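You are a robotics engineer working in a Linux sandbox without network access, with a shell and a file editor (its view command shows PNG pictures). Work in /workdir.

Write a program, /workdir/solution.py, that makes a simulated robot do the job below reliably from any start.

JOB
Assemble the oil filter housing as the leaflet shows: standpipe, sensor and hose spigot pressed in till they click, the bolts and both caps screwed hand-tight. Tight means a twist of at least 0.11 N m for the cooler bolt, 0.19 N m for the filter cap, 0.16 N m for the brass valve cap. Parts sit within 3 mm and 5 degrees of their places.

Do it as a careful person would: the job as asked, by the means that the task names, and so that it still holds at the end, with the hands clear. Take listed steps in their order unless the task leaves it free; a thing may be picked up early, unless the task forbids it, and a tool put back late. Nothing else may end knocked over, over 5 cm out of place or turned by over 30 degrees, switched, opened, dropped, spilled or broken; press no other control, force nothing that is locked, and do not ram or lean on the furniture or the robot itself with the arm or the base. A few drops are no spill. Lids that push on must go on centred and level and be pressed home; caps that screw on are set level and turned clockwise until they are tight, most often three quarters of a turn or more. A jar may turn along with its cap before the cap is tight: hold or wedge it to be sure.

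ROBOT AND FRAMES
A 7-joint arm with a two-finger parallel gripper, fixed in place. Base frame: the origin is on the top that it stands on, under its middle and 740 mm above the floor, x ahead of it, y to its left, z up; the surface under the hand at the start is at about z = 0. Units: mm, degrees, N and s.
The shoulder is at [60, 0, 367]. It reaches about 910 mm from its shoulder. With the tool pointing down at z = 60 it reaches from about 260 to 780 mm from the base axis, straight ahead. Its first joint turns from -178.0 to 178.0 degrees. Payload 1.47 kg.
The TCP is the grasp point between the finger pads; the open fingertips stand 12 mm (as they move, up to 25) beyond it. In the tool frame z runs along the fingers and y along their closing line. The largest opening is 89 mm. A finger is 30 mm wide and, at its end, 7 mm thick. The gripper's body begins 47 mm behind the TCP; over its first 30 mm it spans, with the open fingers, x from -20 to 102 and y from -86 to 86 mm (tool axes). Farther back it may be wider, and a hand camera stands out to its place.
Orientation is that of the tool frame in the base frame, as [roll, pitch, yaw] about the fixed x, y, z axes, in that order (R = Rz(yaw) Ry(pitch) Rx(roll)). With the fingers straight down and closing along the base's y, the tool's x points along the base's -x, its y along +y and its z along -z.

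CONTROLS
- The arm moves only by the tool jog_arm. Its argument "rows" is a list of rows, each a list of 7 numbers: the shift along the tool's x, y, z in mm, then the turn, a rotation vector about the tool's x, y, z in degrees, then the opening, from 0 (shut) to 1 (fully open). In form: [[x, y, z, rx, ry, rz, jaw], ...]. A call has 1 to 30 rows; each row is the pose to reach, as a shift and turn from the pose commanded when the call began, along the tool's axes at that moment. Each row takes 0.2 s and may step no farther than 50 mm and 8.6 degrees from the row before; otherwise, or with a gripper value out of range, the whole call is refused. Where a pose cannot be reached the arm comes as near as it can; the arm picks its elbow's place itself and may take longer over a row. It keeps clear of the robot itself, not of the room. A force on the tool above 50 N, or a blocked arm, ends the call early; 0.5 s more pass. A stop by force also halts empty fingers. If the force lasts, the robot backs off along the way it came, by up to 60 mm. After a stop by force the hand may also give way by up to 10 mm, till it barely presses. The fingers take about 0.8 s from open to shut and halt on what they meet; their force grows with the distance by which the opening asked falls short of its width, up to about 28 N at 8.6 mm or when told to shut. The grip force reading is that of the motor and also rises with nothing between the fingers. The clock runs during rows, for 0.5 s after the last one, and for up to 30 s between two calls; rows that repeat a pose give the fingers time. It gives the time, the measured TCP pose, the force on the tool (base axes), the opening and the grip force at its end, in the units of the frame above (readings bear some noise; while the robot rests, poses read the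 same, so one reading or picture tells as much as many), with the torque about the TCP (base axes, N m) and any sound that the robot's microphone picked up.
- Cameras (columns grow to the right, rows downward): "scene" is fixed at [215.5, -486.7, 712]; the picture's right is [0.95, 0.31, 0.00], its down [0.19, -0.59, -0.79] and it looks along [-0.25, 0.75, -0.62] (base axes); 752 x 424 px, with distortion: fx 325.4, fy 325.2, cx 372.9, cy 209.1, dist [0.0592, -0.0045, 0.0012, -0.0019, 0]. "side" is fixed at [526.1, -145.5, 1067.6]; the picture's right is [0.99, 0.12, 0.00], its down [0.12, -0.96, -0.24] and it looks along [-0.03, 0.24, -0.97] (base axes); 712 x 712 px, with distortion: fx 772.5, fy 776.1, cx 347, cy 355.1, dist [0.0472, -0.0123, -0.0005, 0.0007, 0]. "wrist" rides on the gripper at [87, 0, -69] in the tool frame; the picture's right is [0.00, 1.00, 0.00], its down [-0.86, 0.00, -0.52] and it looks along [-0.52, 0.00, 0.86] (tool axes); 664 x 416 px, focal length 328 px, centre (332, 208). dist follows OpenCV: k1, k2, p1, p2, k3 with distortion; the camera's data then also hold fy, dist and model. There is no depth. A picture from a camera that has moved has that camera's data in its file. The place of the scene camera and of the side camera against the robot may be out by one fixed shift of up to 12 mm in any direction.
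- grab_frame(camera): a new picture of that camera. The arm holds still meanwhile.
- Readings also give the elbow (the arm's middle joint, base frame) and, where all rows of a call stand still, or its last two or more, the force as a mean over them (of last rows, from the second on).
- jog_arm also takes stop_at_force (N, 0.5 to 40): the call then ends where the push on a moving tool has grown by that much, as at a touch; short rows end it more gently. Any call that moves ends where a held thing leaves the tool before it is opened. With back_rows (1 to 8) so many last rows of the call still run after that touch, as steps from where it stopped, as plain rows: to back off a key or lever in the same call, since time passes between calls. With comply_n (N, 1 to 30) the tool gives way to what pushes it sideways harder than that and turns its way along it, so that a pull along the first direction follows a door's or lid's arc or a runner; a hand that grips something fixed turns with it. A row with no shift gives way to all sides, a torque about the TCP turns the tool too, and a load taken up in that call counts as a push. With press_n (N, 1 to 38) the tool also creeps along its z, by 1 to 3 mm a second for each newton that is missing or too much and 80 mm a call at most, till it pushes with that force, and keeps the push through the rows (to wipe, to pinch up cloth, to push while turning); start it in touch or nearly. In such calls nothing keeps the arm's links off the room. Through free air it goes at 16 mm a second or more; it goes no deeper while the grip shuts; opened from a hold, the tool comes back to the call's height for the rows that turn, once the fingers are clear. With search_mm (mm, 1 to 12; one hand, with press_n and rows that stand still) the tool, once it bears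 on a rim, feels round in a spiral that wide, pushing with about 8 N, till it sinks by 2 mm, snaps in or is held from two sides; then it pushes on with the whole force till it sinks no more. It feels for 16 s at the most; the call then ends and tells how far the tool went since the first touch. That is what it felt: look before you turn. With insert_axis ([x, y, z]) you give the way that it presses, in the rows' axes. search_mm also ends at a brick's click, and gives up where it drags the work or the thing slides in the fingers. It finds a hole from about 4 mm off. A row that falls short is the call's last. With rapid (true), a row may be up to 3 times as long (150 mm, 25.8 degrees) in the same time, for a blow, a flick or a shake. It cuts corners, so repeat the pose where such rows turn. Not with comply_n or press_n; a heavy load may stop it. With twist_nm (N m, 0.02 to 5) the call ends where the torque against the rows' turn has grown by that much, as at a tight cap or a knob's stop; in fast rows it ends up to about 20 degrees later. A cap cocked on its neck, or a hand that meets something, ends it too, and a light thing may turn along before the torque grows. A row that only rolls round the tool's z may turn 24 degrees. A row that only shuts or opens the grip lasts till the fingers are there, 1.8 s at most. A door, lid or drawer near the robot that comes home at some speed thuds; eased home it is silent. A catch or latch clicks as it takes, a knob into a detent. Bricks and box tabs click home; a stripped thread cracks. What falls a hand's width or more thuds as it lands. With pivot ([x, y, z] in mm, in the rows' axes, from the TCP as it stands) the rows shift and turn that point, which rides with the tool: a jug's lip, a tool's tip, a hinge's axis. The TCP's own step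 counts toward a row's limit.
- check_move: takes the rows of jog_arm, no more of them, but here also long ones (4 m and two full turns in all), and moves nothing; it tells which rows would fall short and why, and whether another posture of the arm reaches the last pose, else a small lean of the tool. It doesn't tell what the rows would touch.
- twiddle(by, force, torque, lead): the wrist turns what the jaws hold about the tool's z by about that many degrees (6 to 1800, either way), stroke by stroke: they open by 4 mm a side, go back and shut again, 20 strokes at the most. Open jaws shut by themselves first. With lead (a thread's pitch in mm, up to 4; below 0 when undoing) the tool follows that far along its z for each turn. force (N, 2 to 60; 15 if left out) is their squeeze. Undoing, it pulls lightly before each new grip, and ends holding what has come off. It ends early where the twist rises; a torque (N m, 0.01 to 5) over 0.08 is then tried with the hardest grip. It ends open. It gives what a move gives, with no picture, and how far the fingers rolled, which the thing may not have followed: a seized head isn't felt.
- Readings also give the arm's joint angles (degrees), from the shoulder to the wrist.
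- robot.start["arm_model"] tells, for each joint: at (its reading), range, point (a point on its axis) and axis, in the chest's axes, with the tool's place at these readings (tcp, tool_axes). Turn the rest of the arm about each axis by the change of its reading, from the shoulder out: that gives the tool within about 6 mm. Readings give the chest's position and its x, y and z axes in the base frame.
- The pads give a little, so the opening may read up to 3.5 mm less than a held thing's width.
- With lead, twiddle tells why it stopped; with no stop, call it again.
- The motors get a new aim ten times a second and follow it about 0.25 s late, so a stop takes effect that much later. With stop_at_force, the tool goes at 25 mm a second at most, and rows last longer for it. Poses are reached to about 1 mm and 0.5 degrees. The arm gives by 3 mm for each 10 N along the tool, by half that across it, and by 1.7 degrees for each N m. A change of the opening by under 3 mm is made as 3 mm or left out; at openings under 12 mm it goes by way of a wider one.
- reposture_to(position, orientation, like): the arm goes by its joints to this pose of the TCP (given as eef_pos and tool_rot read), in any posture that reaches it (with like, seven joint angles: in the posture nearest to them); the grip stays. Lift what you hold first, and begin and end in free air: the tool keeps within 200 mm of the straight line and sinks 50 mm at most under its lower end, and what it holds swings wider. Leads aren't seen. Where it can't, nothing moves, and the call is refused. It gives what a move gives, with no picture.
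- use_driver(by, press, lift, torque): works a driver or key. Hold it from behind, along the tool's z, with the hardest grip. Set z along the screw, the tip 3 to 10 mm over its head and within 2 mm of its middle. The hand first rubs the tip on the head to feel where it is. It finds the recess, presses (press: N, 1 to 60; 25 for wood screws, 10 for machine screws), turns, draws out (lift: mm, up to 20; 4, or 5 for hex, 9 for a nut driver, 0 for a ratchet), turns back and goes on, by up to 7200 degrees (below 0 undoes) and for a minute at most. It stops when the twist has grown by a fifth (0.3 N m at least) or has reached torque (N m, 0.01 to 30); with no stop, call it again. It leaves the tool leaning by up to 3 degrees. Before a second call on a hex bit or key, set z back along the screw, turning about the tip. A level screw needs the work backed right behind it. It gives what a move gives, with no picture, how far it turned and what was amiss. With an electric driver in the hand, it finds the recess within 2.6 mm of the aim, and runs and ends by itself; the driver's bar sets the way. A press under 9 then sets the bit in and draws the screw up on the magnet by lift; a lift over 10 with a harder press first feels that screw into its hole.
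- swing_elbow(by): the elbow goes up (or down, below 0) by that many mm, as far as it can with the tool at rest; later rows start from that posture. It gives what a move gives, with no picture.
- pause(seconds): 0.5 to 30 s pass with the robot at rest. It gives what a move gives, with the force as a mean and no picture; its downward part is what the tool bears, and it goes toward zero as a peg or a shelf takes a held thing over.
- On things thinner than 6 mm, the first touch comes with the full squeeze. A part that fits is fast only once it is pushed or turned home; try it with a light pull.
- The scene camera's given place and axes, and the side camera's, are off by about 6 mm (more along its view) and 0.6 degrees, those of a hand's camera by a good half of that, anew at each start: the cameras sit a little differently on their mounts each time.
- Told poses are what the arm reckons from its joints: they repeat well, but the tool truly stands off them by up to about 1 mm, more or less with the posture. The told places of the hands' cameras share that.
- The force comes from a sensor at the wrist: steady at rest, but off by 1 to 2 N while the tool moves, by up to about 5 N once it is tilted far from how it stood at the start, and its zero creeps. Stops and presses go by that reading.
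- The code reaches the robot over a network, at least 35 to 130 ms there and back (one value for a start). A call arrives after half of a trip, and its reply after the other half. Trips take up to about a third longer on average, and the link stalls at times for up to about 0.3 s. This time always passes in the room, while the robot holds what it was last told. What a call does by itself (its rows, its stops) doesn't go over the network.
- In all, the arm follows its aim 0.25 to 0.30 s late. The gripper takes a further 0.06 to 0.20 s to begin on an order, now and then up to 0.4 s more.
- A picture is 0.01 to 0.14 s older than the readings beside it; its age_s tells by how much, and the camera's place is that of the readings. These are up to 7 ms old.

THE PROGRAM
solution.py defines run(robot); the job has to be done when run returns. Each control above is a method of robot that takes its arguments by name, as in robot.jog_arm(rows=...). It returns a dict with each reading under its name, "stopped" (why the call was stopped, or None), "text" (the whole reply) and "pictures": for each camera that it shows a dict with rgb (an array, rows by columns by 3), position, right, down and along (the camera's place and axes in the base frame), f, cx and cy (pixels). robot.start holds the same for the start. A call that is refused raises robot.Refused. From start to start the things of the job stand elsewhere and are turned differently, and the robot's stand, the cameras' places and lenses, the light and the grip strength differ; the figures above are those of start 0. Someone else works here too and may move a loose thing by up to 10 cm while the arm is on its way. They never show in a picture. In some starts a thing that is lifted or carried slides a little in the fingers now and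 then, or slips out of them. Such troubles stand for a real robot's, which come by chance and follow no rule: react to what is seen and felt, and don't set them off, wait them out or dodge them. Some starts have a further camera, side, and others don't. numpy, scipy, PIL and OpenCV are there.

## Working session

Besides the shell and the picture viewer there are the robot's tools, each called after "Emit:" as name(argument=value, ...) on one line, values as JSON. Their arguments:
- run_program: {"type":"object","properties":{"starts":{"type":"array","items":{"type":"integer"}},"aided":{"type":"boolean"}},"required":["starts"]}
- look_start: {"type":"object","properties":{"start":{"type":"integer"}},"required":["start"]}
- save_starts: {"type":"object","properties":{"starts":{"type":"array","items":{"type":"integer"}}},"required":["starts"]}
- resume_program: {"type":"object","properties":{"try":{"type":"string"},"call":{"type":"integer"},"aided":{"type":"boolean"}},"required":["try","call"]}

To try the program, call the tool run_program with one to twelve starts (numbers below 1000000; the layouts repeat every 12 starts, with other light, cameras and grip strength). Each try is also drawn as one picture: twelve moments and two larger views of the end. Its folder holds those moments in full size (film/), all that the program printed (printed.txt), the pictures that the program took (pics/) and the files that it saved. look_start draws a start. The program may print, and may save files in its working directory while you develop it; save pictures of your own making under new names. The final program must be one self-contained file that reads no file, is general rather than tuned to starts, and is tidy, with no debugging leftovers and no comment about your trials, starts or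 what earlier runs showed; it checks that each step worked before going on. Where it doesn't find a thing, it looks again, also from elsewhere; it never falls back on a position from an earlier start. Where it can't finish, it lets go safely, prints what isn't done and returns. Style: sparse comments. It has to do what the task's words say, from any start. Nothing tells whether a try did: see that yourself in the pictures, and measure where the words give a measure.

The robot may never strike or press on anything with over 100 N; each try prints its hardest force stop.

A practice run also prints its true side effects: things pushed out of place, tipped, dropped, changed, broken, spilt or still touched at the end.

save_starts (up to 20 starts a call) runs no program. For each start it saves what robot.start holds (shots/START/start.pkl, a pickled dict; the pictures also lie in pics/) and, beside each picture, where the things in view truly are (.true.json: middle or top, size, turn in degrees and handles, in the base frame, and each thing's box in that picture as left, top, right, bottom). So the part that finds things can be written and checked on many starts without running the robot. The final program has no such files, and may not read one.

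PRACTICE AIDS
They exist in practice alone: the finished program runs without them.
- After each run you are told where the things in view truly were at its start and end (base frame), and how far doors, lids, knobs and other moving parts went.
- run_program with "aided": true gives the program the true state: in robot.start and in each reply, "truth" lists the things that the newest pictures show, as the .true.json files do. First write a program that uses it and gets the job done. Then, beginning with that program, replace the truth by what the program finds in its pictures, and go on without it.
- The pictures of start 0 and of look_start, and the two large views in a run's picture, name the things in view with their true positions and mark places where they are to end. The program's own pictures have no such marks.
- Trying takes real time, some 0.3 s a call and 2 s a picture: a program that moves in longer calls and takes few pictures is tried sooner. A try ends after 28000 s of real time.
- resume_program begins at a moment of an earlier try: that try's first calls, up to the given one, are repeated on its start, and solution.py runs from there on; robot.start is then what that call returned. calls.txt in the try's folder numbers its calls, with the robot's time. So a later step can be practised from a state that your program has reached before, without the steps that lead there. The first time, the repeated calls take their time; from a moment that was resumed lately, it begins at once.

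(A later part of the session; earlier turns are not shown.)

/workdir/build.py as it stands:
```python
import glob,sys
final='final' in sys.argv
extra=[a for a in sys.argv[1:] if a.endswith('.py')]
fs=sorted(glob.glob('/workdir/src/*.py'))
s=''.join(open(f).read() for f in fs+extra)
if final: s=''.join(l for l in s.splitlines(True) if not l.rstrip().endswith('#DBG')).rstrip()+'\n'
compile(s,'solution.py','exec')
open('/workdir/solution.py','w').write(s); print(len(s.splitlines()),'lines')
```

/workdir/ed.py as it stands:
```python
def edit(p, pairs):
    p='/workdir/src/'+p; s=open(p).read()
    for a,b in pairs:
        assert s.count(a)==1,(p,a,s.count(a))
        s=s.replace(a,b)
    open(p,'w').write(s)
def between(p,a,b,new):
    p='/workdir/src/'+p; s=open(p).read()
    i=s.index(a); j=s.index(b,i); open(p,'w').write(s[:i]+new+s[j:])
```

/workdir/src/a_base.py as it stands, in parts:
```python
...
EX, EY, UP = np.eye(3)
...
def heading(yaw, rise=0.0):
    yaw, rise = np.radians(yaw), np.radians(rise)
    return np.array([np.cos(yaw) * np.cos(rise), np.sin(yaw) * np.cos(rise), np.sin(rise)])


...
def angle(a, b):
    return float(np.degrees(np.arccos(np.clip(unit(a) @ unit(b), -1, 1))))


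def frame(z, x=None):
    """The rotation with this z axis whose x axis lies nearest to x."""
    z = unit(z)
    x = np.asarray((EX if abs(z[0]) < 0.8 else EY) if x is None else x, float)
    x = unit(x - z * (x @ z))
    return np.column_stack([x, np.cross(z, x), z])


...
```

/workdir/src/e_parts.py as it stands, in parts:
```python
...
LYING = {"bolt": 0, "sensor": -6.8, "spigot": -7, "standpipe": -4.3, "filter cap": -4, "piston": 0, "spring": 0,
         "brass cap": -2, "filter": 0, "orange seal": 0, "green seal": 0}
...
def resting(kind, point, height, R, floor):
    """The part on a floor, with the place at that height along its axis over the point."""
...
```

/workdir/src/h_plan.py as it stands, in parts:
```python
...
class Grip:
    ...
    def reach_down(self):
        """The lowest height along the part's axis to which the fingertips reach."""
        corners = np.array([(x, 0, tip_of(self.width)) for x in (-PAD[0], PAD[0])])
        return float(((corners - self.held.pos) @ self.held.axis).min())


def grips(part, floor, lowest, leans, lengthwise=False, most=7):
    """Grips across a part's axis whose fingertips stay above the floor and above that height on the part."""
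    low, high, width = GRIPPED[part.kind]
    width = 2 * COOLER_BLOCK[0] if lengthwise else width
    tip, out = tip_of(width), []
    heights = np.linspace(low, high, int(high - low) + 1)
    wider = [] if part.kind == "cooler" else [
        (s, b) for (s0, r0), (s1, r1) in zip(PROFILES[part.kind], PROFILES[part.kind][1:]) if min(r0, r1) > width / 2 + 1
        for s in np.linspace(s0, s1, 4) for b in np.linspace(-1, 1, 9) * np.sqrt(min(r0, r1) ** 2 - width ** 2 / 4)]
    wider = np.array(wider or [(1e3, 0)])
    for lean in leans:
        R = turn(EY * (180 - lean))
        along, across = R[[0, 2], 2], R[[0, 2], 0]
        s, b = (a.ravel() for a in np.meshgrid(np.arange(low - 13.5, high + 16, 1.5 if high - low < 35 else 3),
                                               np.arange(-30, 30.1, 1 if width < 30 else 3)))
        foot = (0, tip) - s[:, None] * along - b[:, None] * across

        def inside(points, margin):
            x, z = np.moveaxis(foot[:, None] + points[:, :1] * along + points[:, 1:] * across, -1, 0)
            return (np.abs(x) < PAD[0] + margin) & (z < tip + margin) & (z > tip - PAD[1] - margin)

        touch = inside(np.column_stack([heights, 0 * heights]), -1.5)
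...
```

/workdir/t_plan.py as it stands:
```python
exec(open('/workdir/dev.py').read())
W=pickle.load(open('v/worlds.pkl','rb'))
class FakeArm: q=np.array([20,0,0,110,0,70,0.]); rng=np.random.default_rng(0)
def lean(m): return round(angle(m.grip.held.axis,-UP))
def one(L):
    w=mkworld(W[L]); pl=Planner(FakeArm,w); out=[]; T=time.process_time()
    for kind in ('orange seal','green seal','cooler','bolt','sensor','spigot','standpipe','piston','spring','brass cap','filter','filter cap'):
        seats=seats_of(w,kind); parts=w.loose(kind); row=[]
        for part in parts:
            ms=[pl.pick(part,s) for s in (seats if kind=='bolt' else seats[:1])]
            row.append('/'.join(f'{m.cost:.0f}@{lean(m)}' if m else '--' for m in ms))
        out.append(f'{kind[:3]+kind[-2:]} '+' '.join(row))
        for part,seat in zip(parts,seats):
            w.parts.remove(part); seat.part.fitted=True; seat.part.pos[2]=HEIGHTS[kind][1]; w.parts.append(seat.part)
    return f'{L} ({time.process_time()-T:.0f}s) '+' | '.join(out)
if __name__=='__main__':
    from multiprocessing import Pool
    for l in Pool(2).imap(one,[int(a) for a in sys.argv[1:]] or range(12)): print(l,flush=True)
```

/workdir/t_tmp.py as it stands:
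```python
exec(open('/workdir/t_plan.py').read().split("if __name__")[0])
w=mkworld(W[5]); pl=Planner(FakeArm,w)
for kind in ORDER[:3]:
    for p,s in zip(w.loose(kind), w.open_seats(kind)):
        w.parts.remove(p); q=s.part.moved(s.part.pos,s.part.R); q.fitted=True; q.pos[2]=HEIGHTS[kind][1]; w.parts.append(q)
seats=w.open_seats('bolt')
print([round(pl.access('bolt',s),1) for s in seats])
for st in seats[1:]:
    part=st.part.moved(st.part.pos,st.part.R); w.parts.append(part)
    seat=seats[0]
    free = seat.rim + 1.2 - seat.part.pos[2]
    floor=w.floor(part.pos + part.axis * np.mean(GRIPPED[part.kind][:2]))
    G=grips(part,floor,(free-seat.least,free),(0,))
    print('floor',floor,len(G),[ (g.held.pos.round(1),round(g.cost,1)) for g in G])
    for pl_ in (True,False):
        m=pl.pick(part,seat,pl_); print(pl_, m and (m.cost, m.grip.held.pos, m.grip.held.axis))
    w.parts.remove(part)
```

```bash
cd /workdir && python3 - <<'EOF'
from ed import *
edit('src/h_plan.py',[("np.arange(low - 13.5, high + 16, 1.5 if high - low < 35 else 3)","np.arange(low - 14, high + 16, step)"),
("    heights = np.linspace(low, high, int(high - low) + 1)\n    wider","    heights, step = np.linspace(low, high, int(high - low) + 1), 0.5 if part.kind == \"bolt\" else 1.5 if high - low < 35 else 3\n    wider")])
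EOF
export OMP_NUM_THREADS=1 && python3 t_tmp.py | cut -c1-200 && time python3 t_seq.py
```

```text
[inf, inf, inf, inf]
floor 52.7 7 [(array([-0. ,  0. , 46.5]), np.float64(1.8)), (array([-4. ,  0. , 46.5]), np.float64(1.9)), (array([ 4. ,  0. , 46.5]), np.float64(1.9)), (array([-8. ,  0. , 46.5]), np.float64(2.0)), (a
True (np.float64(2.051870603717249), array([-0.  ,  0.  , 46.47]), array([ 0.,  0., -1.]))
False (np.float64(2.051870603717249), array([-0.  ,  0.  , 46.47]), array([ 0.,  0., -1.]))
floor 52.7 7 [(array([-0. ,  0. , 46.5]), np.float64(1.8)), (array([-4. ,  0. , 46.5]), np.float64(1.9)), (array([ 4. ,  0. , 46.5]), np.float64(1.9)), (array([-8. ,  0. , 46.5]), np.float64(2.0)), (a
True (np.float64(2.051118287535847), array([-0.  ,  0.  , 46.47]), array([ 0.,  0., -1.]))
False (np.float64(2.051118287535847), array([-0.  ,  0.  , 46.47]), array([ 0.,  0., -1.]))
floor 52.7 7 [(array([-0. ,  0. , 46.5]), np.float64(1.8)), (array([-4. ,  0. , 46.5]), np.float64(1.9)), (array([ 4. ,  0. , 46.5]), np.float64(1.9)), (array([-8. ,  0. , 46.5]), np.float64(2.0)), (a
True (np.float64(2.0513235842482755), array([-0.  ,  0.  , 46.47]), array([ 0.,  0., -1.]))
False (np.float64(2.0513235842482755), array([-0.  ,  0.  , 46.47]), array([ 0.,  0., -1.]))
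0 (43s) oraal:4(p2) oraal:4(p2) greal:3(p2) greal:4(p2) cooer:0 bollt:2> bollt:2> bollt:2> bollt:2> bollt:2> bollt:2> bollt:2> bollt:3> bollt:3> bollt:2> bollt:2> bollt:2> bollt:2> bollt:2> senor:3> senor:5(p0) DRAG spigot [-20.35  45.67   0.  ] tilt 39 spiot:4> spiot:3(p0) stape:5(p1) pison:3(p1) sprng:3 braap:1(s1,j-20,a360) filer:1(p1) filap:1(s1,j-15,a360)
1 (42s) oraal:4(p2) oraal:4(p2) greal:3(p2) greal:3(p2) cooer:3 bollt:2> bollt:2> bollt:2> bollt:2> bollt:2> bollt:3> bollt:2> bollt:2> bollt:3> bollt:2> bollt:2> bollt:2> bollt:2> bollt:2> senor:6(p1) spiot:3> spiot:3(p1) stape:4(p1) pison:3(p1) sprng:3 braap:1(s2,j-14,a360) filer:1(p1) filap:1(s2,j-20,a360)
2 (43s) oraal:4(p2) oraal:4(p2) greal:3(p2) greal:4(p2) cooer:3 bollt:2> bollt:2> bollt:2> bollt:2> bollt:2> bollt:2> bollt:2> bollt:2> bollt:2> bollt:2> bollt:2> bollt:2> bollt:2> bollt:2> senor:5(p0) spiot:4> spiot:3(p0) stape:4> stape:4(p1) pison:3(p0) sprng:3 braap:1(s1,j-21,a360) filer:1(p1) filap:3(s1,j-21,a360)
3 (46s) oraal:4(p2) oraal:4(p2) greal:3(p2) greal:3(p2) cooer:1 bollt:2> bollt:2> bollt:2> bollt:2> bollt:3> bollt:3> bollt:2> bollt:2> bollt:2> bollt:2> bollt:2> bollt:2> bollt:2> bollt:2> senor:3> senor:5(p1) spiot:7(p1) stape:5(p1) pison:3(p1) sprng:2 braap:1(s2,j-20,a360) filer:1(p1) filap:3(s2,j-21,a360)
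4 (55s) oraal:4(p2) oraal:4(p2) greal:3(p2) greal:3(p2) cooer:0 bollt:2> bollt:3> bollt:3> bollt:3> bollt:2> bollt:2> bollt:3> bollt:2> bollt:2> bollt:2> bollt:2> bollt:2> bollt:2> bollt:2> senor:3> senor:5(p0) spiot:2> spiot:4(p0) stape:4(p1) pison:3(p1) sprng:3 braap:1(s1,j-22,a360) filer:1(p1) filap:2(s1,j-19,a360)
5 (40s) oraal:4(p2) oraal:4(p2) greal:3(p2) greal:3(p2) cooer:1 bollt:2> bollt:2> bollt:3> bollt:2> bollt:2> bollt:2> bollt:2> bollt:2> bollt:2> bollt:2> bollt:2> bollt:2> bollt:2> bollt:2> senor:2> senor:5(p1) spiot:4(p0) stape:5(p1) pison:3(p1) sprng:2 braap:1(s2,j-28,a360) filer:1(p1) filap:1(s1,j-22,a360)
6 (43s) oraal:4(p2) oraal:4(p2) greal:3(p2) greal:3(p2) cooer:3 bollt:3> bollt:3> bollt:2> bollt:2> bollt:2> bollt:2> bollt:2> bollt:3> bollt:3> bollt:2> bollt:2> bollt:2> bollt:2> bollt:2> senor:2> senor:5(p1) spiot:4(p1) stape:5(p2) pison:4(p2) sprng:3 braap:1(s3,j-13,a360) filer:1(p2) filap:1(s3,j-21,a360)
7 (50s) oraal:4(p2) oraal:4(p2) greal:3(p2) greal:3(p2) cooer:1 bollt:3> bollt:3> bollt:2> bollt:2> bollt:3> bollt:2> bollt:3> bollt:3> bollt:3> bollt:2> bollt:3> bollt:2> bollt:3> bollt:3> senor:2> senor:5(p1) spiot:4(p0) stape:3> stape:4(p2) pison:3(p1) sprng:3 braap:1(s2,j-17,a360) filer:1(p2) filap:1(s2,j-21,a360)
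8 (48s) oraal:4(p2) oraal:4(p2) greal:3(p2) greal:3(p2) cooer:1 bollt:3> bollt:2> bollt:2> bollt:2> bollt:2> bollt:3> bollt:2> bollt:2> bollt:3> bollt:2> bollt:2> bollt:2> bollt:3> bollt:3> senor:6(p1) spiot:3> spiot:4(p1) stape:2> stape:4(p3) pison:3(p2) sprng:3 braap:1(s3,j0,a360) filer:2(p4) filap:3(s7,j-21,a90)
9 (49s) oraal:4(p2) oraal:4(p2) greal:3(p2) greal:3(p2) cooer:2 bollt:2> bollt:2> bollt:3> bollt:2> bollt:2> bollt:2> bollt:2> bollt:2> bollt:2> bollt:2> bollt:2> bollt:2> bollt:2> bollt:2> senor:3> senor:5(p0) spiot:3> spiot:3(p0) stape:4> stape:4(p1) pison:3(p1) sprng:3 braap:0(s1,j-21,a360) filer:1(p1) filap:2> filap:1(s1,j-29,a360)
10 (40s) oraal:4(p2) oraal:4(p2) greal:3(p2) greal:3(p2) cooer:0 bollt:3> bollt:2> bollt:2> bollt:2> bollt:2> bollt:2> bollt:3> bollt:3> bollt:2> bollt:2> bollt:2> bollt:2> bollt:2> bollt:2> senor:5(p1) spiot:3> spiot:4(p1) stape:7(p1) pison:4(p2) sprng:3 braap:1(s7,j6,a70) filer:1(p1) filap:3(s2,j-25,a360)
11 (56s) oraal:4(p2) oraal:4(p2) greal:3(p2) greal:4(p2) cooer:1 bollt:3> bollt:3> bollt:2> bollt:3> bollt:2> bollt:2> bollt:3> bollt:2> bollt:2> bollt:2> bollt:2> bollt:3> bollt:3> bollt:2> senor:2> senor:5(p0) spiot:4(p0) stape:5(p0) pison:3(p0) sprng:3 braap:1(s1,j-25,a360) filer:1(p0) filap:1(s1,j-9,a360)Traceback (most recent call last):
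  File "<stdin>", line 2, in <module>
  File "/workdir/ed.py", line 2, in edit
    p='/workdir/src/'+p; s=open(p).read()
                           ~~~~^^^
FileNotFoundError: [Errno 2] No such file or directory: '/workdir/src/src/h_plan.py'

real	4m55.957s
user	9m7.404s
sys	0m7.325s
```

```bash
cd /workdir && cat ed.py && python3 - <<'EOF' &&
from ed import *
edit('h_plan.py',[("np.arange(low - 13.5, high + 16, 1.5 if high - low < 35 else 3)","np.arange(low - 14, high + 16, step)"),
("    heights = np.linspace(low, high, int(high - low) + 1)\n    wider","    heights, step = np.linspace(low, high, int(high - low) + 1), 0.5 if part.kind == \"bolt\" else 1.5 if high - low < 35 else 3\n    wider")])
EOF
cat >> t_tmp.py <<'EOF'
part = resting('bolt', np.zeros(3), 0, frame(heading(0, LYING['bolt']), UP), 0)
for g in grips(part,0,(7.2,10.2),(48,55,62,69,76,83,90,98),most=3): print(round(angle(g.held.axis,-UP)), g.held.pos.round(1), round(g.cost,2), round(g.reach_down(),1))
print(LYING)
EOF
OMP_NUM_THREADS=1 python3 t_tmp.py | cut -c1-200
```

```text
def edit(p, pairs):
    p='/workdir/src/'+p; s=open(p).read()
    for a,b in pairs:
        assert s.count(a)==1,(p,a,s.count(a))
        s=s.replace(a,b)
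    open(p,'w').write(s)
def between(p,a,b,new):
    p='/workdir/src/'+p; s=open(p).read()
    i=s.index(a); j=s.index(b,i); open(p,'w').write(s[:i]+new+s[j:])
[inf, np.float64(4.0), np.float64(3.5), np.float64(4.1)]
floor 52.7 7 [(array([-0. ,  0. , 46.5]), np.float64(1.8)), (array([-4. ,  0. , 46.5]), np.float64(1.9)), (array([ 4. ,  0. , 46.5]), np.float64(1.9)), (array([-8. ,  0. , 46.5]), np.float64(2.0)), (a
True (np.float64(2.051870603717249), array([-0.  ,  0.  , 46.47]), array([ 0.,  0., -1.]))
False (np.float64(2.051870603717249), array([-0.  ,  0.  , 46.47]), array([ 0.,  0., -1.]))
floor 52.7 7 [(array([-0. ,  0. , 46.5]), np.float64(1.8)), (array([-4. ,  0. , 46.5]), np.float64(1.9)), (array([ 4. ,  0. , 46.5]), np.float64(1.9)), (array([-8. ,  0. , 46.5]), np.float64(2.0)), (a
True (np.float64(2.051118287535847), array([-0.  ,  0.  , 46.47]), array([ 0.,  0., -1.]))
False (np.float64(2.051118287535847), array([-0.  ,  0.  , 46.47]), array([ 0.,  0., -1.]))
floor 52.7 7 [(array([-0. ,  0. , 46.5]), np.float64(1.8)), (array([-4. ,  0. , 46.5]), np.float64(1.9)), (array([ 4. ,  0. , 46.5]), np.float64(1.9)), (array([-8. ,  0. , 46.5]), np.float64(2.0)), (a
True (np.float64(2.0513235842482755), array([-0.  ,  0.  , 46.47]), array([ 0.,  0., -1.]))
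False (np.float64(2.0513235842482755), array([-0.  ,  0.  , 46.47]), array([ 0.,  0., -1.]))
83 [-37.3   0.   24.5] 3.43 21.6
90 [-37.   0.  18.] 1.6 21.5
90 [-37.   0.  22.] 3.49 21.5
98 [-37.4   0.   14.7] 1.94 23.2
98 [-37.5   0.   18.7] 3.78 22.7
{'bolt': 0, 'sensor': -6.8, 'spigot': -7, 'standpipe': -4.3, 'filter cap': -4, 'piston': 0, 'spring': 0, 'brass cap': -2, 'filter': 0, 'orange seal': 0, 'green seal': 0}
```

```bash
cd /workdir && grep -h "END cpu" runs/025*/trace.txt; export OMP_NUM_THREADS=1; time python3 t_seq.py 4 11 | cut -c1-420; ls resume.txt; python3 build.py; cat src/a_base.py | head -30
```

```text
## [1046] END cpu 100 t 2389.6 pictures 118
## [1046] END cpu 137 t 1814.4 pictures 130
4 (22s) oraal:4(p2) oraal:4(p2) greal:3(p2) greal:3(p2) cooer:0 bollt:5 bollt:2(s2,j-4,a360) bollt:3> bollt:5(s1,j-12,a360) bollt:5> bollt:5(s1,j-8,a360) DRAG bolt [28.43  9.57  0.  ] tilt 0 DRAG bolt [-22.5   19.84   0.  ] tilt 0 bollt:7(s2,j1,a360) senor:3> senor:5(p0) spiot:2> spiot:4(p0) stape:4(p1) pison:3(p1) sprng:3 braap:1(s1,j-22,a360) filer:1(p1) filap:2(s1,j-19,a360)
11 (24s) oraal:4(p2) oraal:4(p2) greal:3(p2) greal:4(p2) cooer:1 bollt:3> bollt:4 bollt:2(s2,j2,a360) bollt:5> bollt:6(s1,j-15,a360) bollt:6> bollt:4(s2,j-2,a360) DRAG bolt [-74.25  10.55   0.  ] tilt 0 bollt:4> bollt:4(s1,j-12,a360) senor:2> senor:5(p0) spiot:4(p0) stape:5(p0) pison:3(p0) sprng:3 braap:1(s1,j-25,a360) filer:1(p0) filap:1(s1,j-9,a360)
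2575 lines
"""Assemble the oil filter housing in the leaflet's order.

Units are mm, degrees and N. A pose is a pair (position, rotation matrix) in the base frame.
"""
import copy
import functools
import itertools

import cv2
import numpy as np
from scipy.ndimage import map_coordinates
from scipy.optimize import least_squares
from scipy.spatial.transform import Rotation

EX, EY, UP = np.eye(3)


class Failed(Exception):
    """A step did not work."""


class Dropped(Failed):
    """The held part has left the fingers."""


# ---------------------------------------------------------------- geometry

def norm(v):
    return np.linalg.norm(v, axis=-1)

real	0m24.848s
user	0m45.465s
sys	0m1.464s
ls: cannot access 'resume.txt': No such file or directory
```

Emit:
run_program(starts=[48,49,50,51,52,53,54,55,56,57,58,59], aided=true)

```text
start 48: the program ran to its end; ended at 2243 s after 923 calls; force stops 0; side effects: none; picture: runs/028_start48/film.png
truly, at the start (base frame, mm): large orange seal middle [649.0, 110.0, 33.0], turned 8.0 degrees; small green seal middle [756.0, 125.0, 33.0], turned 8.0 degrees; small green seal middle [809.0, 133.0, 33.0], turned 8.0 degrees; large orange seal middle [703.0, 118.0, 33.0], turned 8.0 degrees; new oil cooler middle [436.0, -46.0, 24.0], turned -153.0 degrees; oil filter middle [257.0, 327.0, 36.0], turned -23.0 degrees; valve piston middle [635.0, 213.0, 35.0], turned 8.0 degrees; valve spring middle [795.0, 236.0, 31.0], turned 8.0 degrees; cooler bolt middle [603.0, 10.0, 9.0], turned 128.0 degrees; cooler bolt middle [736.0, 36.0, 9.0], turned 68.0 degrees; cooler bolt middle [417.0, 267.0, 9.0], turned -37.0 degrees; cooler bolt middle [652.0, 353.0, 9.0], turned -141.0 degrees; white standpipe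 middle [353.0, 300.0, 13.0], turned 8.0 degrees; filter cap middle [179.0, 198.0, 31.0], turned 58.0 degrees; brass valve cap middle [734.0, 280.0, 48.0], turned 8.0 degrees; oil pressure sensor middle [588.0, 204.0, 11.0], turned 115.0 degrees
truly, at the end (base frame, mm): large orange seal middle [424.0, 165.0, 45.0], turned -30.0 degrees; small green seal middle [487.0, 165.0, 45.0], turned 129.0 degrees; small green seal middle [423.0, 205.0, 45.0], turned 24.0 degrees; large orange seal middle [488.0, 205.0, 45.0], turned 64.0 degrees; new oil cooler middle [455.0, 185.0, 68.0], turned 180.0 degrees; oil filter middle [310.0, 185.0, 84.0], turned -142.0 degrees; valve piston middle [366.0, 117.0, 58.0], turned 130.0 degrees; valve spring middle [365.0, 117.0, 74.0], turned 149.0 degrees; cooler bolt middle [521.0, 213.0, 51.0], turned -139.0 degrees; cooler bolt middle [521.0, 157.0, 51.0], turned -60.0 degrees; cooler bolt middle [389.0, 213.0, 51.0], turned -51.0 degrees; cooler bolt middle [389.0, 157.0, 51.0], turned -135.0 degrees; white standpipe middle [310.0, 185.0, 76.0], turned -99.0 degrees; filter cap middle [310.0, 185.0, 104.0], turned -46.0 degrees; brass valve cap middle [366.0, 117.0, 66.0], turned 125.0 degrees; oil pressure sensor middle [436.0, 117.0, 51.0], turned 101.0 degrees
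leaflet score 0.69
The oil filter housing is assembled.

start 49: the program ran to its end; ended at 2293 s after 999 calls; force stops 0; side effects: none; picture: runs/028_start49/film.png
truly, at the start (base frame, mm): large orange seal middle [262.0, -505.0, 33.0], turned -90.0 degrees; small green seal middle [263.0, -613.0, 33.0], turned -90.0 degrees; small green seal middle [263.0, -667.0, 33.0], turned -90.0 degrees; large orange seal middle [262.0, -559.0, 33.0], turned -90.0 degrees; new oil cooler middle [178.0, -9.0, 24.0], turned -92.0 degrees; oil filter middle [385.0, -47.0, 36.0], turned -147.0 degrees; valve piston middle [366.0, -504.0, 35.0], turned -90.0 degrees; valve spring middle [367.0, -666.0, 31.0], turned -90.0 degrees; cooler bolt middle [39.0, -682.0, 9.0], turned -70.0 degrees; cooler bolt middle [189.0, -669.0, 9.0], turned -54.0 degrees; cooler bolt middle [89.0, -437.0, 9.0], turned 44.0 degrees; cooler bolt middle [378.0, -397.0, 9.0], turned -79.0 degrees; white standpipe middle [128.0, -344.0, 13.0], turned -20.0 degrees; filter cap middle [558.0, -82.0, 31.0], turned 180.0 degrees; brass valve cap middle [419.0, -612.0, 48.0], turned -90.0 degrees; oil pressure sensor middle [403.0, -317.0, 11.0], turned 81.0 degrees
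truly, at the end (base frame, mm): large orange seal middle [265.0, -323.0, 45.0], turned 88.0 degrees; small green seal middle [265.0, -387.0, 45.0], turned 112.0 degrees; small green seal middle [305.0, -323.0, 45.0], turned -142.0 degrees; large orange seal middle [305.0, -387.0, 45.0], turned 90.0 degrees; new oil cooler middle [285.0, -355.0, 68.0], turned -90.0 degrees; oil filter middle [285.0, -210.0, 84.0], turned 70.0 degrees; valve piston middle [217.0, -266.0, 58.0], turned 90.0 degrees; valve spring middle [217.0, -266.0, 74.0], turned 150.0 degrees; cooler bolt middle [313.0, -421.0, 51.0], turned -171.0 degrees; cooler bolt middle [313.0, -289.0, 51.0], turned 49.0 degrees; cooler bolt middle [257.0, -421.0, 51.0], turned -112.0 degrees; cooler bolt middle [257.0, -289.0, 51.0], turned 177.0 degrees; white standpipe middle [285.0, -210.0, 76.0], turned 172.0 degrees; filter cap middle [285.0, -210.0, 104.0], turned 33.0 degrees; brass valve cap middle [217.0, -266.0, 66.0], turned 150.0 degrees; oil pressure sensor middle [217.0, -336.0, 51.0], turned -136.0 degrees
leaflet score 0.49
bolt: the bolt slipped out of the fingers
The oil filter housing is assembled.

start 50: the program ran to its end; ended at 2560 s after 1123 calls; force stops 1, the hardest at 50 N; side effects: none; picture: runs/028_start50/film.png
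truly, at the start (base frame, mm): large orange seal middle [383.0, 203.0, 33.0], turned -180.0 degrees; small green seal middle [275.0, 203.0, 33.0], turned 180.0 degrees; small green seal middle [221.0, 203.0, 33.0], turned 180.0 degrees; large orange seal middle [329.0, 203.0, 33.0], turned -180.0 degrees; new oil cooler middle [864.0, 232.0, 24.0], turned -145.0 degrees; oil filter middle [839.0, -56.0, 36.0], turned 135.0 degrees; valve piston middle [383.0, 99.0, 35.0], turned 180.0 degrees; valve spring middle [221.0, 99.0, 31.0], turned 180.0 degrees; cooler bolt middle [401.0, 278.0, 9.0], turned 139.0 degrees; cooler bolt middle [277.0, 257.0, 9.0], turned -5.0 degrees; cooler bolt middle [514.0, 273.0, 9.0], turned 80.0 degrees; cooler bolt middle [409.0, -33.0, 9.0], turned 67.0 degrees; white standpipe middle [431.0, 109.0, 13.0], turned 153.0 degrees; filter cap middle [741.0, 2.0, 31.0], turned -9.0 degrees; brass valve cap middle [275.0, 47.0, 48.0], turned -180.0 degrees; oil pressure sensor middle [622.0, -35.0, 11.0], turned -71.0 degrees
truly, at the end (base frame, mm): large orange seal middle [577.0, 135.0, 45.0], turned 91.0 degrees; small green seal middle [513.0, 135.0, 45.0], turned 113.0 degrees; small green seal middle [577.0, 95.0, 45.0], turned -131.0 degrees; large orange seal middle [513.0, 95.0, 45.0], turned 180.0 degrees; new oil cooler middle [545.0, 115.0, 68.0], turned 180.0 degrees; oil filter middle [690.0, 115.0, 84.0], turned 153.0 degrees; valve piston middle [634.0, 182.0, 58.0], turned -178.0 degrees; valve spring middle [634.0, 181.0, 74.0], turned 111.0 degrees; cooler bolt middle [611.0, 87.0, 51.0], turned 69.0 degrees; cooler bolt middle [611.0, 143.0, 51.0], turned 106.0 degrees; cooler bolt middle [479.0, 87.0, 51.0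], turned 98.0 degrees; cooler bolt middle [479.0, 143.0, 51.0], turned 83.0 degrees; white standpipe middle [690.0, 115.0, 76.0], turned 95.0 degrees; filter cap middle [690.0, 115.0, 104.0], turned 113.0 degrees; brass valve cap middle [634.0, 183.0, 66.0], turned -120.0 degrees; oil pressure sensor middle [564.0, 183.0, 51.0], turned -132.0 degrees
leaflet score 0.72
standpipe: the part did not go home
standpipe: the part did not go home
standpipe: the part did not go home
standpipe: the part did not go home
spring: the part sits askew
The oil filter housing is assembled.

start 51: the program ran to its end; ended at 7409 s after 4049 calls; force stops 0; side effects: none; picture: runs/028_start51/film.png
truly, at the start (base frame, mm): large orange seal middle [505.0, -271.0, 33.0], turned -42.0 degrees; small green seal middle [585.0, -343.0, 33.0], turned -42.0 degrees; small green seal middle [625.0, -379.0, 33.0], turned -42.0 degrees; large orange seal middle [545.0, -307.0, 33.0], turned -42.0 degrees; new oil cooler middle [236.0, -126.0, 24.0], turned -45.0 degrees; oil filter middle [440.0, 8.0, 36.0], turned 48.0 degrees; valve piston middle [575.0, -194.0, 35.0], turned -42.0 degrees; valve spring middle [695.0, -302.0, 31.0], turned -42.0 degrees; cooler bolt middle [533.0, -437.0, 9.0], turned 108.0 degrees; cooler bolt middle [577.0, -61.0, 9.0], turned -25.0 degrees; cooler bolt middle [364.0, -323.0, 9.0], turned -131.0 degrees; cooler bolt middle [751.0, -388.0, 9.0], turned 4.0 degrees; white standpipe middle [755.0, -195.0, 13.0], turned -162.0 degrees; filter cap middle [222.0, 192.0, 31.0], turned -108.0 degrees; brass valve cap middle [690.0, -227.0, 48.0], turned -42.0 degrees; oil pressure sensor middle [512.0, -103.0, 19.0], turned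 139.0 degrees
truly, at the end (base frame, mm): large orange seal middle [489.0, -129.0, 45.0], turned -67.0 degrees; small green seal middle [461.0, -157.0, 45.0], turned 77.0 degrees; small green seal middle [444.0, -83.0, 45.0], turned 14.0 degrees; large orange seal middle [416.0, -112.0, 45.0], turned -3.0 degrees; new oil cooler middle [452.0, -120.0, 68.0], turned 135.0 degrees; oil filter middle [440.0, 8.0, 36.0], turned 48.0 degrees; valve piston middle [575.0, -194.0, 35.0], turned -42.0 degrees; valve spring middle [695.0, -302.0, 31.0], turned -42.0 degrees; cooler bolt middle [519.0, -147.0, 51.0], turned -69.0 degrees; cooler bolt middle [509.0, -203.0, 11.0], turned 90.0 degrees; cooler bolt middle [426.0, -54.0, 51.0], turned -83.0 degrees; cooler bolt middle [386.0, -93.0, 51.0], turned -88.0 degrees; white standpipe middle [755.0, -195.0, 13.0], turned -162.0 degrees; filter cap middle [222.0, 192.0, 31.0], turned -108.0 degrees; brass valve cap middle [690.0, -227.0, 48.0], turned -42.0 degrees; oil pressure sensor middle [512.0, -103.0, 19.0], turned 139.0 degrees
leaflet score 0.49
orange seal: the fingers did not close on the part
  route: reposture_to was refused: it found no way there; nothing moved
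cooler: the part did not go into its seat
cooler: the part did not go into its seat
bolt: the part did not screw down
bolt: the part did not screw down
bolt: the fingers did not close on the part
bolt: the part is not seen where it was
bolt: the part is not seen where it was
bolt: the part is not seen where it was
bolt: the part is out of the hand's reach
bolt: the part is out of the hand's reach
bolt: the part is out of the hand's reach
bolt: the part is not seen where it was
Stopped: the bolt could not be fitted. Not done: bolt, sensor, spigot, standpipe, piston, spring, brass cap, filter, filter cap.

start 52: the program ran to its end; ended at 2948 s after 1405 calls; force stops 0; side effects: none; picture: runs/028_start52/film.png
truly, at the start (base frame, mm): large orange seal middle [596.0, 158.0, 33.0], turned -6.0 degrees; small green seal middle [703.0, 147.0, 33.0], turned -6.0 degrees; small green seal middle [757.0, 141.0, 33.0], turned -6.0 degrees; large orange seal middle [650.0, 153.0, 33.0], turned -6.0 degrees; new oil cooler middle [236.0, 376.0, 24.0], turned -12.0 degrees; oil filter middle [371.0, 359.0, 36.0], turned -16.0 degrees; valve piston middle [607.0, 262.0, 35.0], turned -6.0 degrees; valve spring middle [768.0, 244.0, 31.0], turned -6.0 degrees; cooler bolt middle [480.0, 293.0, 17.0], turned 145.0 degrees; cooler bolt middle [570.0, -13.0, 9.0], turned 88.0 degrees; cooler bolt middle [660.0, 441.0, 9.0], turned -30.0 degrees; cooler bolt middle [836.0, 230.0, 9.0], turned -107.0 degrees; white standpipe middle [608.0, 59.0, 13.0], turned 91.0 degrees; filter cap middle [297.0, 92.0, 31.0], turned 30.0 degrees; brass valve cap middle [720.0, 302.0, 48.0], turned -6.0 degrees; oil pressure sensor middle [442.0, 312.0, 11.0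], turned 43.0 degrees
truly, at the end (base frame, mm): large orange seal middle [487.0, 255.0, 45.0], turned -28.0 degrees; small green seal middle [424.0, 255.0, 45.0], turned 58.0 degrees; small green seal middle [487.0, 215.0, 45.0], turned -48.0 degrees; large orange seal middle [423.0, 215.0, 45.0], turned -136.0 degrees; new oil cooler middle [455.0, 235.0, 68.0], turned 0.0 degrees; oil filter middle [310.0, 235.0, 84.0], turned -44.0 degrees; valve piston middle [366.0, 167.0, 58.0], turned -89.0 degrees; valve spring middle [367.0, 167.0, 74.0], turned 114.0 degrees; cooler bolt middle [521.0, 207.0, 51.0], turned -14.0 degrees; cooler bolt middle [389.0, 263.0, 51.0], turned -122.0 degrees; cooler bolt middle [521.0, 263.0, 51.0], turned -91.0 degrees; cooler bolt middle [389.0, 207.0, 51.0], turned -64.0 degrees; white standpipe middle [310.0, 235.0, 76.0], turned -55.0 degrees; filter cap middle [310.0, 235.0, 104.0], turned -28.0 degrees; brass valve cap middle [366.0, 167.0, 66.0], turned -137.0 degrees; oil pressure sensor middle [436.0, 167.0, 51.0], turned -165.0 degrees
leaflet score 0.75
  route: reposture_to was refused: it found no way there; nothing moved
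  route: reposture_to was refused: it found no way there; nothing moved
  route: reposture_to was refused: it found no way there; nothing moved
  route: reposture_to was refused: it found no way there; nothing moved
bolt: the fingers met something on the way down
bolt: the fingers met something on the way down
bolt: the fingers met something on the way down
bolt: the fingers met something on the way down
bolt: the fingers met something on the way down
bolt: the fingers met something on the way down
The oil filter housing is assembled.

start 53: the program ran to its end; ended at 2135 s after 861 calls; force stops 0; side effects: none; picture: runs/028_start53/film.png
truly, at the start (base frame, mm): large orange seal middle [517.0, 197.0, 33.0], turned 0.0 degrees; small green seal middle [625.0, 197.0, 33.0], turned 0.0 degrees; small green seal middle [679.0, 197.0, 33.0], turned 0.0 degrees; large orange seal middle [571.0, 197.0, 33.0], turned 0.0 degrees; new oil cooler middle [-43.0, 356.0, 24.0], turned 145.0 degrees; oil filter middle [361.0, 421.0, 36.0], turned -143.0 degrees; valve piston middle [517.0, 301.0, 35.0], turned 0.0 degrees; valve spring middle [679.0, 301.0, 31.0], turned 0.0 degrees; cooler bolt middle [512.0, 134.0, 7.0], turned 81.0 degrees; cooler bolt middle [291.0, 129.0, 9.0], turned 172.0 degrees; cooler bolt middle [473.0, 415.0, 9.0], turned 97.0 degrees; cooler bolt middle [551.0, 426.0, 9.0], turned -143.0 degrees; white standpipe middle [498.0, 88.0, 13.0], turned -171.0 degrees; filter cap middle [223.0, 378.0, 31.0], turned 144.0 degrees; brass valve cap middle [625.0, 353.0, 48.0], turned 0.0 degrees; oil pressure sensor middle [716.0, 148.0, 11.0], turned 83.0 degrees
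truly, at the end (base frame, mm): large orange seal middle [387.0, 305.0, 45.0], turned 68.0 degrees; small green seal middle [323.0, 305.0, 45.0], turned -52.0 degrees; small green seal middle [387.0, 265.0, 45.0], turned 108.0 degrees; large orange seal middle [323.0, 265.0, 45.0], turned -121.0 degrees; new oil cooler middle [355.0, 285.0, 68.0], turned 0.0 degrees; oil filter middle [210.0, 285.0, 84.0], turned -14.0 degrees; valve piston middle [267.0, 217.0, 58.0], turned -22.0 degrees; valve spring middle [268.0, 218.0, 74.0], turned 24.0 degrees; cooler bolt middle [289.0, 313.0, 51.0], turned -151.0 degrees; cooler bolt middle [421.0, 313.0, 51.0], turned -32.0 degrees; cooler bolt middle [289.0, 257.0, 51.0], turned -112.0 degrees; cooler bolt middle [421.0, 257.0, 51.0], turned -37.0 degrees; white standpipe middle [210.0, 285.0, 76.0], turned -73.0 degrees; filter cap middle [210.0, 285.0, 104.0], turned -4.0 degrees; brass valve cap middle [266.0, 217.0, 66.0], turned -21.0 degrees; oil pressure sensor middle [336.0, 217.0, 51.0], turned -56.0 degrees
leaflet score 0.68
  route: reposture_to was refused: it found no way there; nothing moved
filter cap: the part is not seen where it was
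The oil filter housing is assembled.

start 54: the program ran to its end; ended at 2097 s after 860 calls; force stops 2, the hardest at 50 N; side effects: none; picture: runs/028_start54/film.png
truly, at the start (base frame, mm): large orange seal middle [470.0, -262.0, 33.0], turned -45.0 degrees; small green seal middle [546.0, -338.0, 33.0], turned -45.0 degrees; small green seal middle [584.0, -376.0, 33.0], turned -45.0 degrees; large orange seal middle [508.0, -300.0, 33.0], turned -45.0 degrees; new oil cooler middle [167.0, -145.0, 24.0], turned -152.0 degrees; oil filter middle [247.0, 110.0, 36.0], turned 81.0 degrees; valve piston middle [543.0, -188.0, 35.0], turned -45.0 degrees; valve spring middle [658.0, -303.0, 31.0], turned -45.0 degrees; cooler bolt middle [537.0, -41.0, 9.0], turned 169.0 degrees; cooler bolt middle [345.0, -266.0, 9.0], turned 8.0 degrees; cooler bolt middle [603.0, -65.0, 9.0], turned -45.0 degrees; cooler bolt middle [571.0, -498.0, 9.0], turned 166.0 degrees; white standpipe middle [402.0, -248.0, 13.0], turned -76.0 degrees; filter cap middle [225.0, 330.0, 31.0], turned 97.0 degrees; brass valve cap middle [656.0, -228.0, 48.0], turned -45.0 degrees; oil pressure sensor middle [441.0, 53.0, 11.0], turned -59.0 degrees
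truly, at the end (base frame, mm): large orange seal middle [381.0, -77.0, 45.0], turned 79.0 degrees; small green seal middle [409.0, -48.0, 45.0], turned -110.0 degrees; small green seal middle [426.0, -122.0, 45.0], turned 165.0 degrees; large orange seal middle [454.0, -94.0, 45.0], turned -36.0 degrees; new oil cooler middle [418.0, -85.0, 68.0], turned -45.0 degrees; oil filter middle [315.0, 18.0, 84.0], turned 81.0 degrees; valve piston middle [306.0, -70.0, 58.0], turned -75.0 degrees; valve spring middle [306.0, -70.0, 74.0], turned -72.0 degrees; cooler bolt middle [484.0, -112.0, 51.0], turned -85.0 degrees; cooler bolt middle [444.0, -151.0, 51.0], turned -89.0 degrees; cooler bolt middle [390.0, -18.0, 51.0], turned 133.0 degrees; cooler bolt middle [351.0, -58.0, 51.0], turned -89.0 degrees; white standpipe middle [315.0, 18.0, 76.0], turned 119.0 degrees; filter cap middle [315.0, 18.0, 104.0], turned -125.0 degrees; brass valve cap middle [306.0, -70.0, 66.0], turned 104.0 degrees; oil pressure sensor middle [356.0, -120.0, 51.0], turned -107.0 degrees
leaflet score 0.54
  route: reposture_to was refused: it found no way there; nothing moved
The oil filter housing is assembled.

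start 55: the program ran to its end; ended at 2170 s after 918 calls; force stops 1, the hardest at 50 N; side effects: none; picture: runs/028_start55/film.png
truly, at the start (base frame, mm): large orange seal middle [576.0, 100.0, 33.0], turned 0.0 degrees; small green seal middle [684.0, 100.0, 33.0], turned 0.0 degrees; small green seal middle [738.0, 100.0, 33.0], turned 0.0 degrees; large orange seal middle [630.0, 100.0, 33.0], turned 0.0 degrees; new oil cooler middle [290.0, -49.0, 24.0], turned 89.0 degrees; oil filter middle [118.0, 305.0, 36.0], turned 154.0 degrees; valve piston middle [576.0, 204.0, 35.0], turned 0.0 degrees; valve spring middle [738.0, 204.0, 31.0], turned 0.0 degrees; cooler bolt middle [640.0, -69.0, 9.0], turned 106.0 degrees; cooler bolt middle [683.0, 383.0, 9.0], turned -29.0 degrees; cooler bolt middle [522.0, 135.0, 7.0], turned 14.0 degrees; cooler bolt middle [504.0, 178.0, 11.0], turned -10.0 degrees; white standpipe middle [823.0, 192.0, 13.0], turned -31.0 degrees; filter cap middle [5.0, 394.0, 31.0], turned 11.0 degrees; brass valve cap middle [684.0, 256.0, 48.0], turned 0.0 degrees; oil pressure sensor middle [469.0, 265.0, 11.0], turned 106.0 degrees
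truly, at the end (base frame, mm): large orange seal middle [437.0, 205.0, 45.0], turned 173.0 degrees; small green seal middle [437.0, 165.0, 45.0], turned -165.0 degrees; small green seal middle [373.0, 205.0, 45.0], turned 0.0 degrees; large orange seal middle [373.0, 165.0, 45.0], turned 29.0 degrees; new oil cooler middle [405.0, 185.0, 68.0], turned 0.0 degrees; oil filter middle [260.0, 185.0, 84.0], turned 101.0 degrees; valve piston middle [316.0, 117.0, 58.0], turned -8.0 degrees; valve spring middle [316.0, 117.0, 74.0], turned -20.0 degrees; cooler bolt middle [339.0, 213.0, 51.0], turned -59.0 degrees; cooler bolt middle [471.0, 213.0, 51.0], turned -18.0 degrees; cooler bolt middle [339.0, 157.0, 51.0], turned -88.0 degrees; cooler bolt middle [471.0, 157.0, 51.0], turned -41.0 degrees; white standpipe middle [260.0, 185.0, 76.0], turned -36.0 degrees; filter cap middle [260.0, 185.0, 104.0], turned -28.0 degrees; brass valve cap middle [316.0, 117.0, 66.0], turned 168.0 degrees; oil pressure sensor middle [386.0, 117.0, 51.0], turned -29.0 degrees
leaflet score 0.7
The oil filter housing is assembled.

start 56: the program ran to its end; ended at 2375 s after 981 calls; force stops 5, the hardest at 70 N; side effects: none; picture: runs/028_start56/film.png
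truly, at the start (base frame, mm): large orange seal middle [226.0, 434.0, 33.0], turned 45.0 degrees; small green seal middle [303.0, 511.0, 33.0], turned 45.0 degrees; small green seal middle [341.0, 549.0, 33.0], turned 45.0 degrees; large orange seal middle [264.0, 472.0, 33.0], turned 45.0 degrees; new oil cooler middle [-239.0, 90.0, 24.0], turned -121.0 degrees; oil filter middle [-71.0, 443.0, 36.0], turned 72.0 degrees; valve piston middle [153.0, 508.0, 35.0], turned 45.0 degrees; valve spring middle [267.0, 622.0, 31.0], turned 45.0 degrees; cooler bolt middle [226.0, 257.0, 9.0], turned 79.0 degrees; cooler bolt middle [116.0, 647.0, 9.0], turned -91.0 degrees; cooler bolt middle [394.0, 586.0, 9.0], turned -163.0 degrees; cooler bolt middle [464.0, 577.0, 9.0], turned -113.0 degrees; white standpipe middle [302.0, 688.0, 13.0], turned -72.0 degrees; filter cap middle [-213.0, 305.0, 31.0], turned 97.0 degrees; brass valve cap middle [192.0, 621.0, 48.0], turned 45.0 degrees; oil pressure sensor middle [254.0, 301.0, 11.0], turned 106.0 degrees
truly, at the end (base frame, mm): large orange seal middle [41.0, 346.0, 45.0], turned 106.0 degrees; small green seal middle [13.0, 374.0, 45.0], turned 68.0 degrees; small green seal middle [87.0, 391.0, 45.0], turned -49.0 degrees; large orange seal middle [58.0, 419.0, 45.0], turned -74.0 degrees; new oil cooler middle [49.0, 382.0, 68.0], turned 45.0 degrees; oil filter middle [-53.0, 279.0, 84.0], turned 60.0 degrees; valve piston middle [35.0, 271.0, 58.0], turned 98.0 degrees; valve spring middle [35.0, 270.0, 74.0], turned 71.0 degrees; cooler bolt middle [76.0, 448.0, 51.0], turned -11.0 degrees; cooler bolt middle [23.0, 315.0, 51.0], turned 28.0 degrees; cooler bolt middle [-17.0, 355.0, 51.0], turned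 11.0 degrees; cooler bolt middle [116.0, 409.0, 51.0], turned -43.0 degrees; white standpipe middle [-53.0, 279.0, 76.0], turned 54.0 degrees; filter cap middle [-53.0, 279.0, 104.0], turned 96.0 degrees; brass valve cap middle [35.0, 271.0, 66.0], turned -16.0 degrees; oil pressure sensor middle [84.0, 320.0, 51.0], turned 131.0 degrees
leaflet score 0.71
cooler: the part did not go into its seat
brass cap: the part did not screw down
The oil filter housing is assembled.

start 57: the program ran to its end; ended at 2700 s after 1422 calls; force stops 1, the hardest at 50 N; side effects: none; picture: runs/028_start57/film.png
truly, at the start (base frame, mm): large orange seal middle [567.0, 197.0, 33.0], turned 0.0 degrees; small green seal middle [675.0, 197.0, 33.0], turned 0.0 degrees; small green seal middle [729.0, 197.0, 33.0], turned 0.0 degrees; large orange seal middle [621.0, 197.0, 33.0], turned 0.0 degrees; new oil cooler middle [63.0, 274.0, 24.0], turned 24.0 degrees; oil filter middle [352.0, 101.0, 36.0], turned -106.0 degrees; valve piston middle [567.0, 301.0, 35.0], turned 0.0 degrees; valve spring middle [729.0, 301.0, 31.0], turned 0.0 degrees; cooler bolt middle [341.0, 173.0, 9.0], turned -90.0 degrees; cooler bolt middle [607.0, 546.0, 9.0], turned 51.0 degrees; cooler bolt middle [718.0, 137.0, 9.0], turned 24.0 degrees; cooler bolt middle [381.0, 412.0, 9.0], turned 47.0 degrees; white standpipe middle [521.0, 262.0, 13.0], turned 179.0 degrees; filter cap middle [255.0, 376.0, 31.0], turned -93.0 degrees; brass valve cap middle [675.0, 353.0, 48.0], turned 0.0 degrees; oil pressure sensor middle [810.0, 261.0, 11.0], turned 133.0 degrees
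truly, at the end (base frame, mm): large orange seal middle [373.0, 265.0, 45.0], turned 66.0 degrees; small green seal middle [437.0, 265.0, 45.0], turned 173.0 degrees; small green seal middle [373.0, 305.0, 45.0], turned 152.0 degrees; large orange seal middle [437.0, 305.0, 45.0], turned 167.0 degrees; new oil cooler middle [405.0, 285.0, 68.0], turned 0.0 degrees; oil filter middle [352.0, 101.0, 36.0], turned -106.0 degrees; valve piston middle [567.0, 301.0, 35.0], turned 0.0 degrees; valve spring middle [729.0, 301.0, 31.0], turned 0.0 degrees; cooler bolt middle [471.0, 313.0, 51.0], turned -23.0 degrees; cooler bolt middle [471.0, 257.0, 51.0], turned -30.0 degrees; cooler bolt middle [339.0, 257.0, 51.0], turned -60.0 degrees; cooler bolt middle [339.0, 313.0, 51.0], turned -37.0 degrees; white standpipe middle [521.0, 262.0, 13.0], turned 179.0 degrees; filter cap middle [255.0, 376.0, 31.0], turned -93.0 degrees; brass valve cap middle [675.0, 353.0, 48.0], turned 0.0 degrees; oil pressure sensor middle [890.0, 301.0, 11.0], turned 43.0 degrees
leaflet score 0.68
sensor: the fingers did not close on the part
sensor: the part is out of the hand's reach
sensor: the part is out of the hand's reach
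sensor: no sensor was found
sensor: no sensor was found
sensor: no sensor was found
sensor: no sensor was found
sensor: no sensor was found
sensor: no sensor was found
Stopped: the sensor could not be fitted. Not done: sensor, spigot, standpipe, piston, spring, brass cap, filter, filter cap.

start 58: the program ran to its end; ended at 2536 s after 1110 calls; force stops 0; side effects: none; picture: runs/028_start58/film.png
truly, at the start (base frame, mm): large orange seal middle [417.0, 197.0, 33.0], turned 0.0 degrees; small green seal middle [525.0, 197.0, 33.0], turned 0.0 degrees; small green seal middle [579.0, 197.0, 33.0], turned 0.0 degrees; large orange seal middle [471.0, 197.0, 33.0], turned 0.0 degrees; new oil cooler middle [14.0, 393.0, 24.0], turned 3.0 degrees; oil filter middle [226.0, 415.0, 36.0], turned -45.0 degrees; valve piston middle [417.0, 301.0, 35.0], turned 0.0 degrees; valve spring middle [579.0, 301.0, 31.0], turned 0.0 degrees; cooler bolt middle [216.0, 366.0, 9.0], turned -84.0 degrees; cooler bolt middle [564.0, 110.0, 9.0], turned -155.0 degrees; cooler bolt middle [529.0, 440.0, 9.0], turned 31.0 degrees; cooler bolt middle [655.0, 324.0, 9.0], turned 123.0 degrees; white standpipe middle [359.0, 365.0, 13.0], turned 54.0 degrees; filter cap middle [-160.0, 391.0, 31.0], turned -33.0 degrees; brass valve cap middle [525.0, 353.0, 48.0], turned 0.0 degrees; oil pressure sensor middle [666.0, 241.0, 11.0], turned 177.0 degrees
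truly, at the end (base frame, mm): large orange seal middle [223.0, 265.0, 45.0], turned 133.0 degrees; small green seal middle [223.0, 305.0, 45.0], turned -21.0 degrees; small green seal middle [287.0, 265.0, 45.0], turned 52.0 degrees; large orange seal middle [287.0, 305.0, 45.0], turned -23.0 degrees; new oil cooler middle [255.0, 285.0, 68.0], turned 0.0 degrees; oil filter middle [110.0, 285.0, 84.0], turned -16.0 degrees; valve piston middle [166.0, 217.0, 58.0], turned 8.0 degrees; valve spring middle [167.0, 217.0, 74.0], turned 90.0 degrees; cooler bolt middle [321.0, 257.0, 51.0], turned 128.0 degrees; cooler bolt middle [189.0, 313.0, 51.0], turned -79.0 degrees; cooler bolt middle [189.0, 257.0, 51.0], turned -67.0 degrees; cooler bolt middle [321.0, 313.0, 51.0], turned -79.0 degrees; white standpipe middle [110.0, 285.0, 76.0], turned 54.0 degrees; filter cap middle [110.0, 285.0, 104.0], turned 35.0 degrees; brass valve cap middle [166.0, 217.0, 66.0], turned 50.0 degrees; oil pressure sensor middle [236.0, 217.0, 51.0], turned -30.0 degrees
leaflet score 0.6
  route: reposture_to was refused: it found no way there; nothing moved
  route: reposture_to was refused: it found no way there; nothing moved
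The oil filter housing is assembled.

start 59: the program ran to its end; ended at 1492 s after 872 calls; force stops 0; side effects: none; picture: runs/028_start59/film.png
truly, at the start (base frame, mm): large orange seal middle [628.0, 79.0, 33.0], turned 0.0 degrees; small green seal middle [736.0, 79.0, 33.0], turned 0.0 degrees; small green seal middle [790.0, 78.0, 33.0], turned 0.0 degrees; large orange seal middle [682.0, 79.0, 33.0], turned 0.0 degrees; new oil cooler middle [209.0, 113.0, 24.0], turned 27.0 degrees; oil filter middle [248.0, 257.0, 36.0], turned 21.0 degrees; valve piston middle [628.0, 183.0, 35.0], turned 0.0 degrees; valve spring middle [790.0, 182.0, 31.0], turned 0.0 degrees; cooler bolt middle [369.0, 186.0, 17.0], turned 171.0 degrees; cooler bolt middle [865.0, 129.0, 9.0], turned -120.0 degrees; cooler bolt middle [475.0, 315.0, 9.0], turned -101.0 degrees; cooler bolt middle [751.0, 358.0, 9.0], turned -112.0 degrees; white standpipe middle [747.0, -17.0, 13.0], turned 70.0 degrees; filter cap middle [52.0, 308.0, 31.0], turned 25.0 degrees; brass valve cap middle [736.0, 235.0, 48.0], turned 0.0 degrees; oil pressure sensor middle [761.0, 27.0, 11.0], turned -55.0 degrees
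truly, at the end (base frame, mm): large orange seal middle [440.0, 24.0, 11.0], turned 39.0 degrees; small green seal middle [736.0, 79.0, 33.0], turned 0.0 degrees; small green seal middle [790.0, 78.0, 33.0], turned 0.0 degrees; large orange seal middle [473.0, 215.0, 45.0], turned 174.0 degrees; new oil cooler middle [209.0, 113.0, 24.0], turned 27.0 degrees; oil filter middle [248.0, 257.0, 36.0], turned 21.0 degrees; valve piston middle [628.0, 183.0, 35.0], turned 0.0 degrees; valve spring middle [790.0, 182.0, 31.0], turned 0.0 degrees; cooler bolt middle [369.0, 186.0, 17.0], turned 171.0 degrees; cooler bolt middle [865.0, 129.0, 9.0], turned -120.0 degrees; cooler bolt middle [475.0, 315.0, 9.0], turned -101.0 degrees; cooler bolt middle [751.0, 358.0, 9.0], turned -112.0 degrees; white standpipe middle [747.0, -17.0, 13.0], turned 70.0 degrees; filter cap middle [52.0, 308.0, 31.0], turned 25.0 degrees; brass valve cap middle [736.0, 235.0, 48.0], turned 0.0 degrees; oil pressure sensor middle [761.0, 27.0, 11.0], turned -55.0 degrees
leaflet score 0.64
  route: the orange seal slipped out of the fingers
orange seal: the orange seal slipped out of the fingers
Stopped: the orange seal could not be fitted. Not done: orange seal, green seal, cooler, bolt, sensor, spigot, standpipe, piston, spring, brass cap, filter, filter cap.
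```

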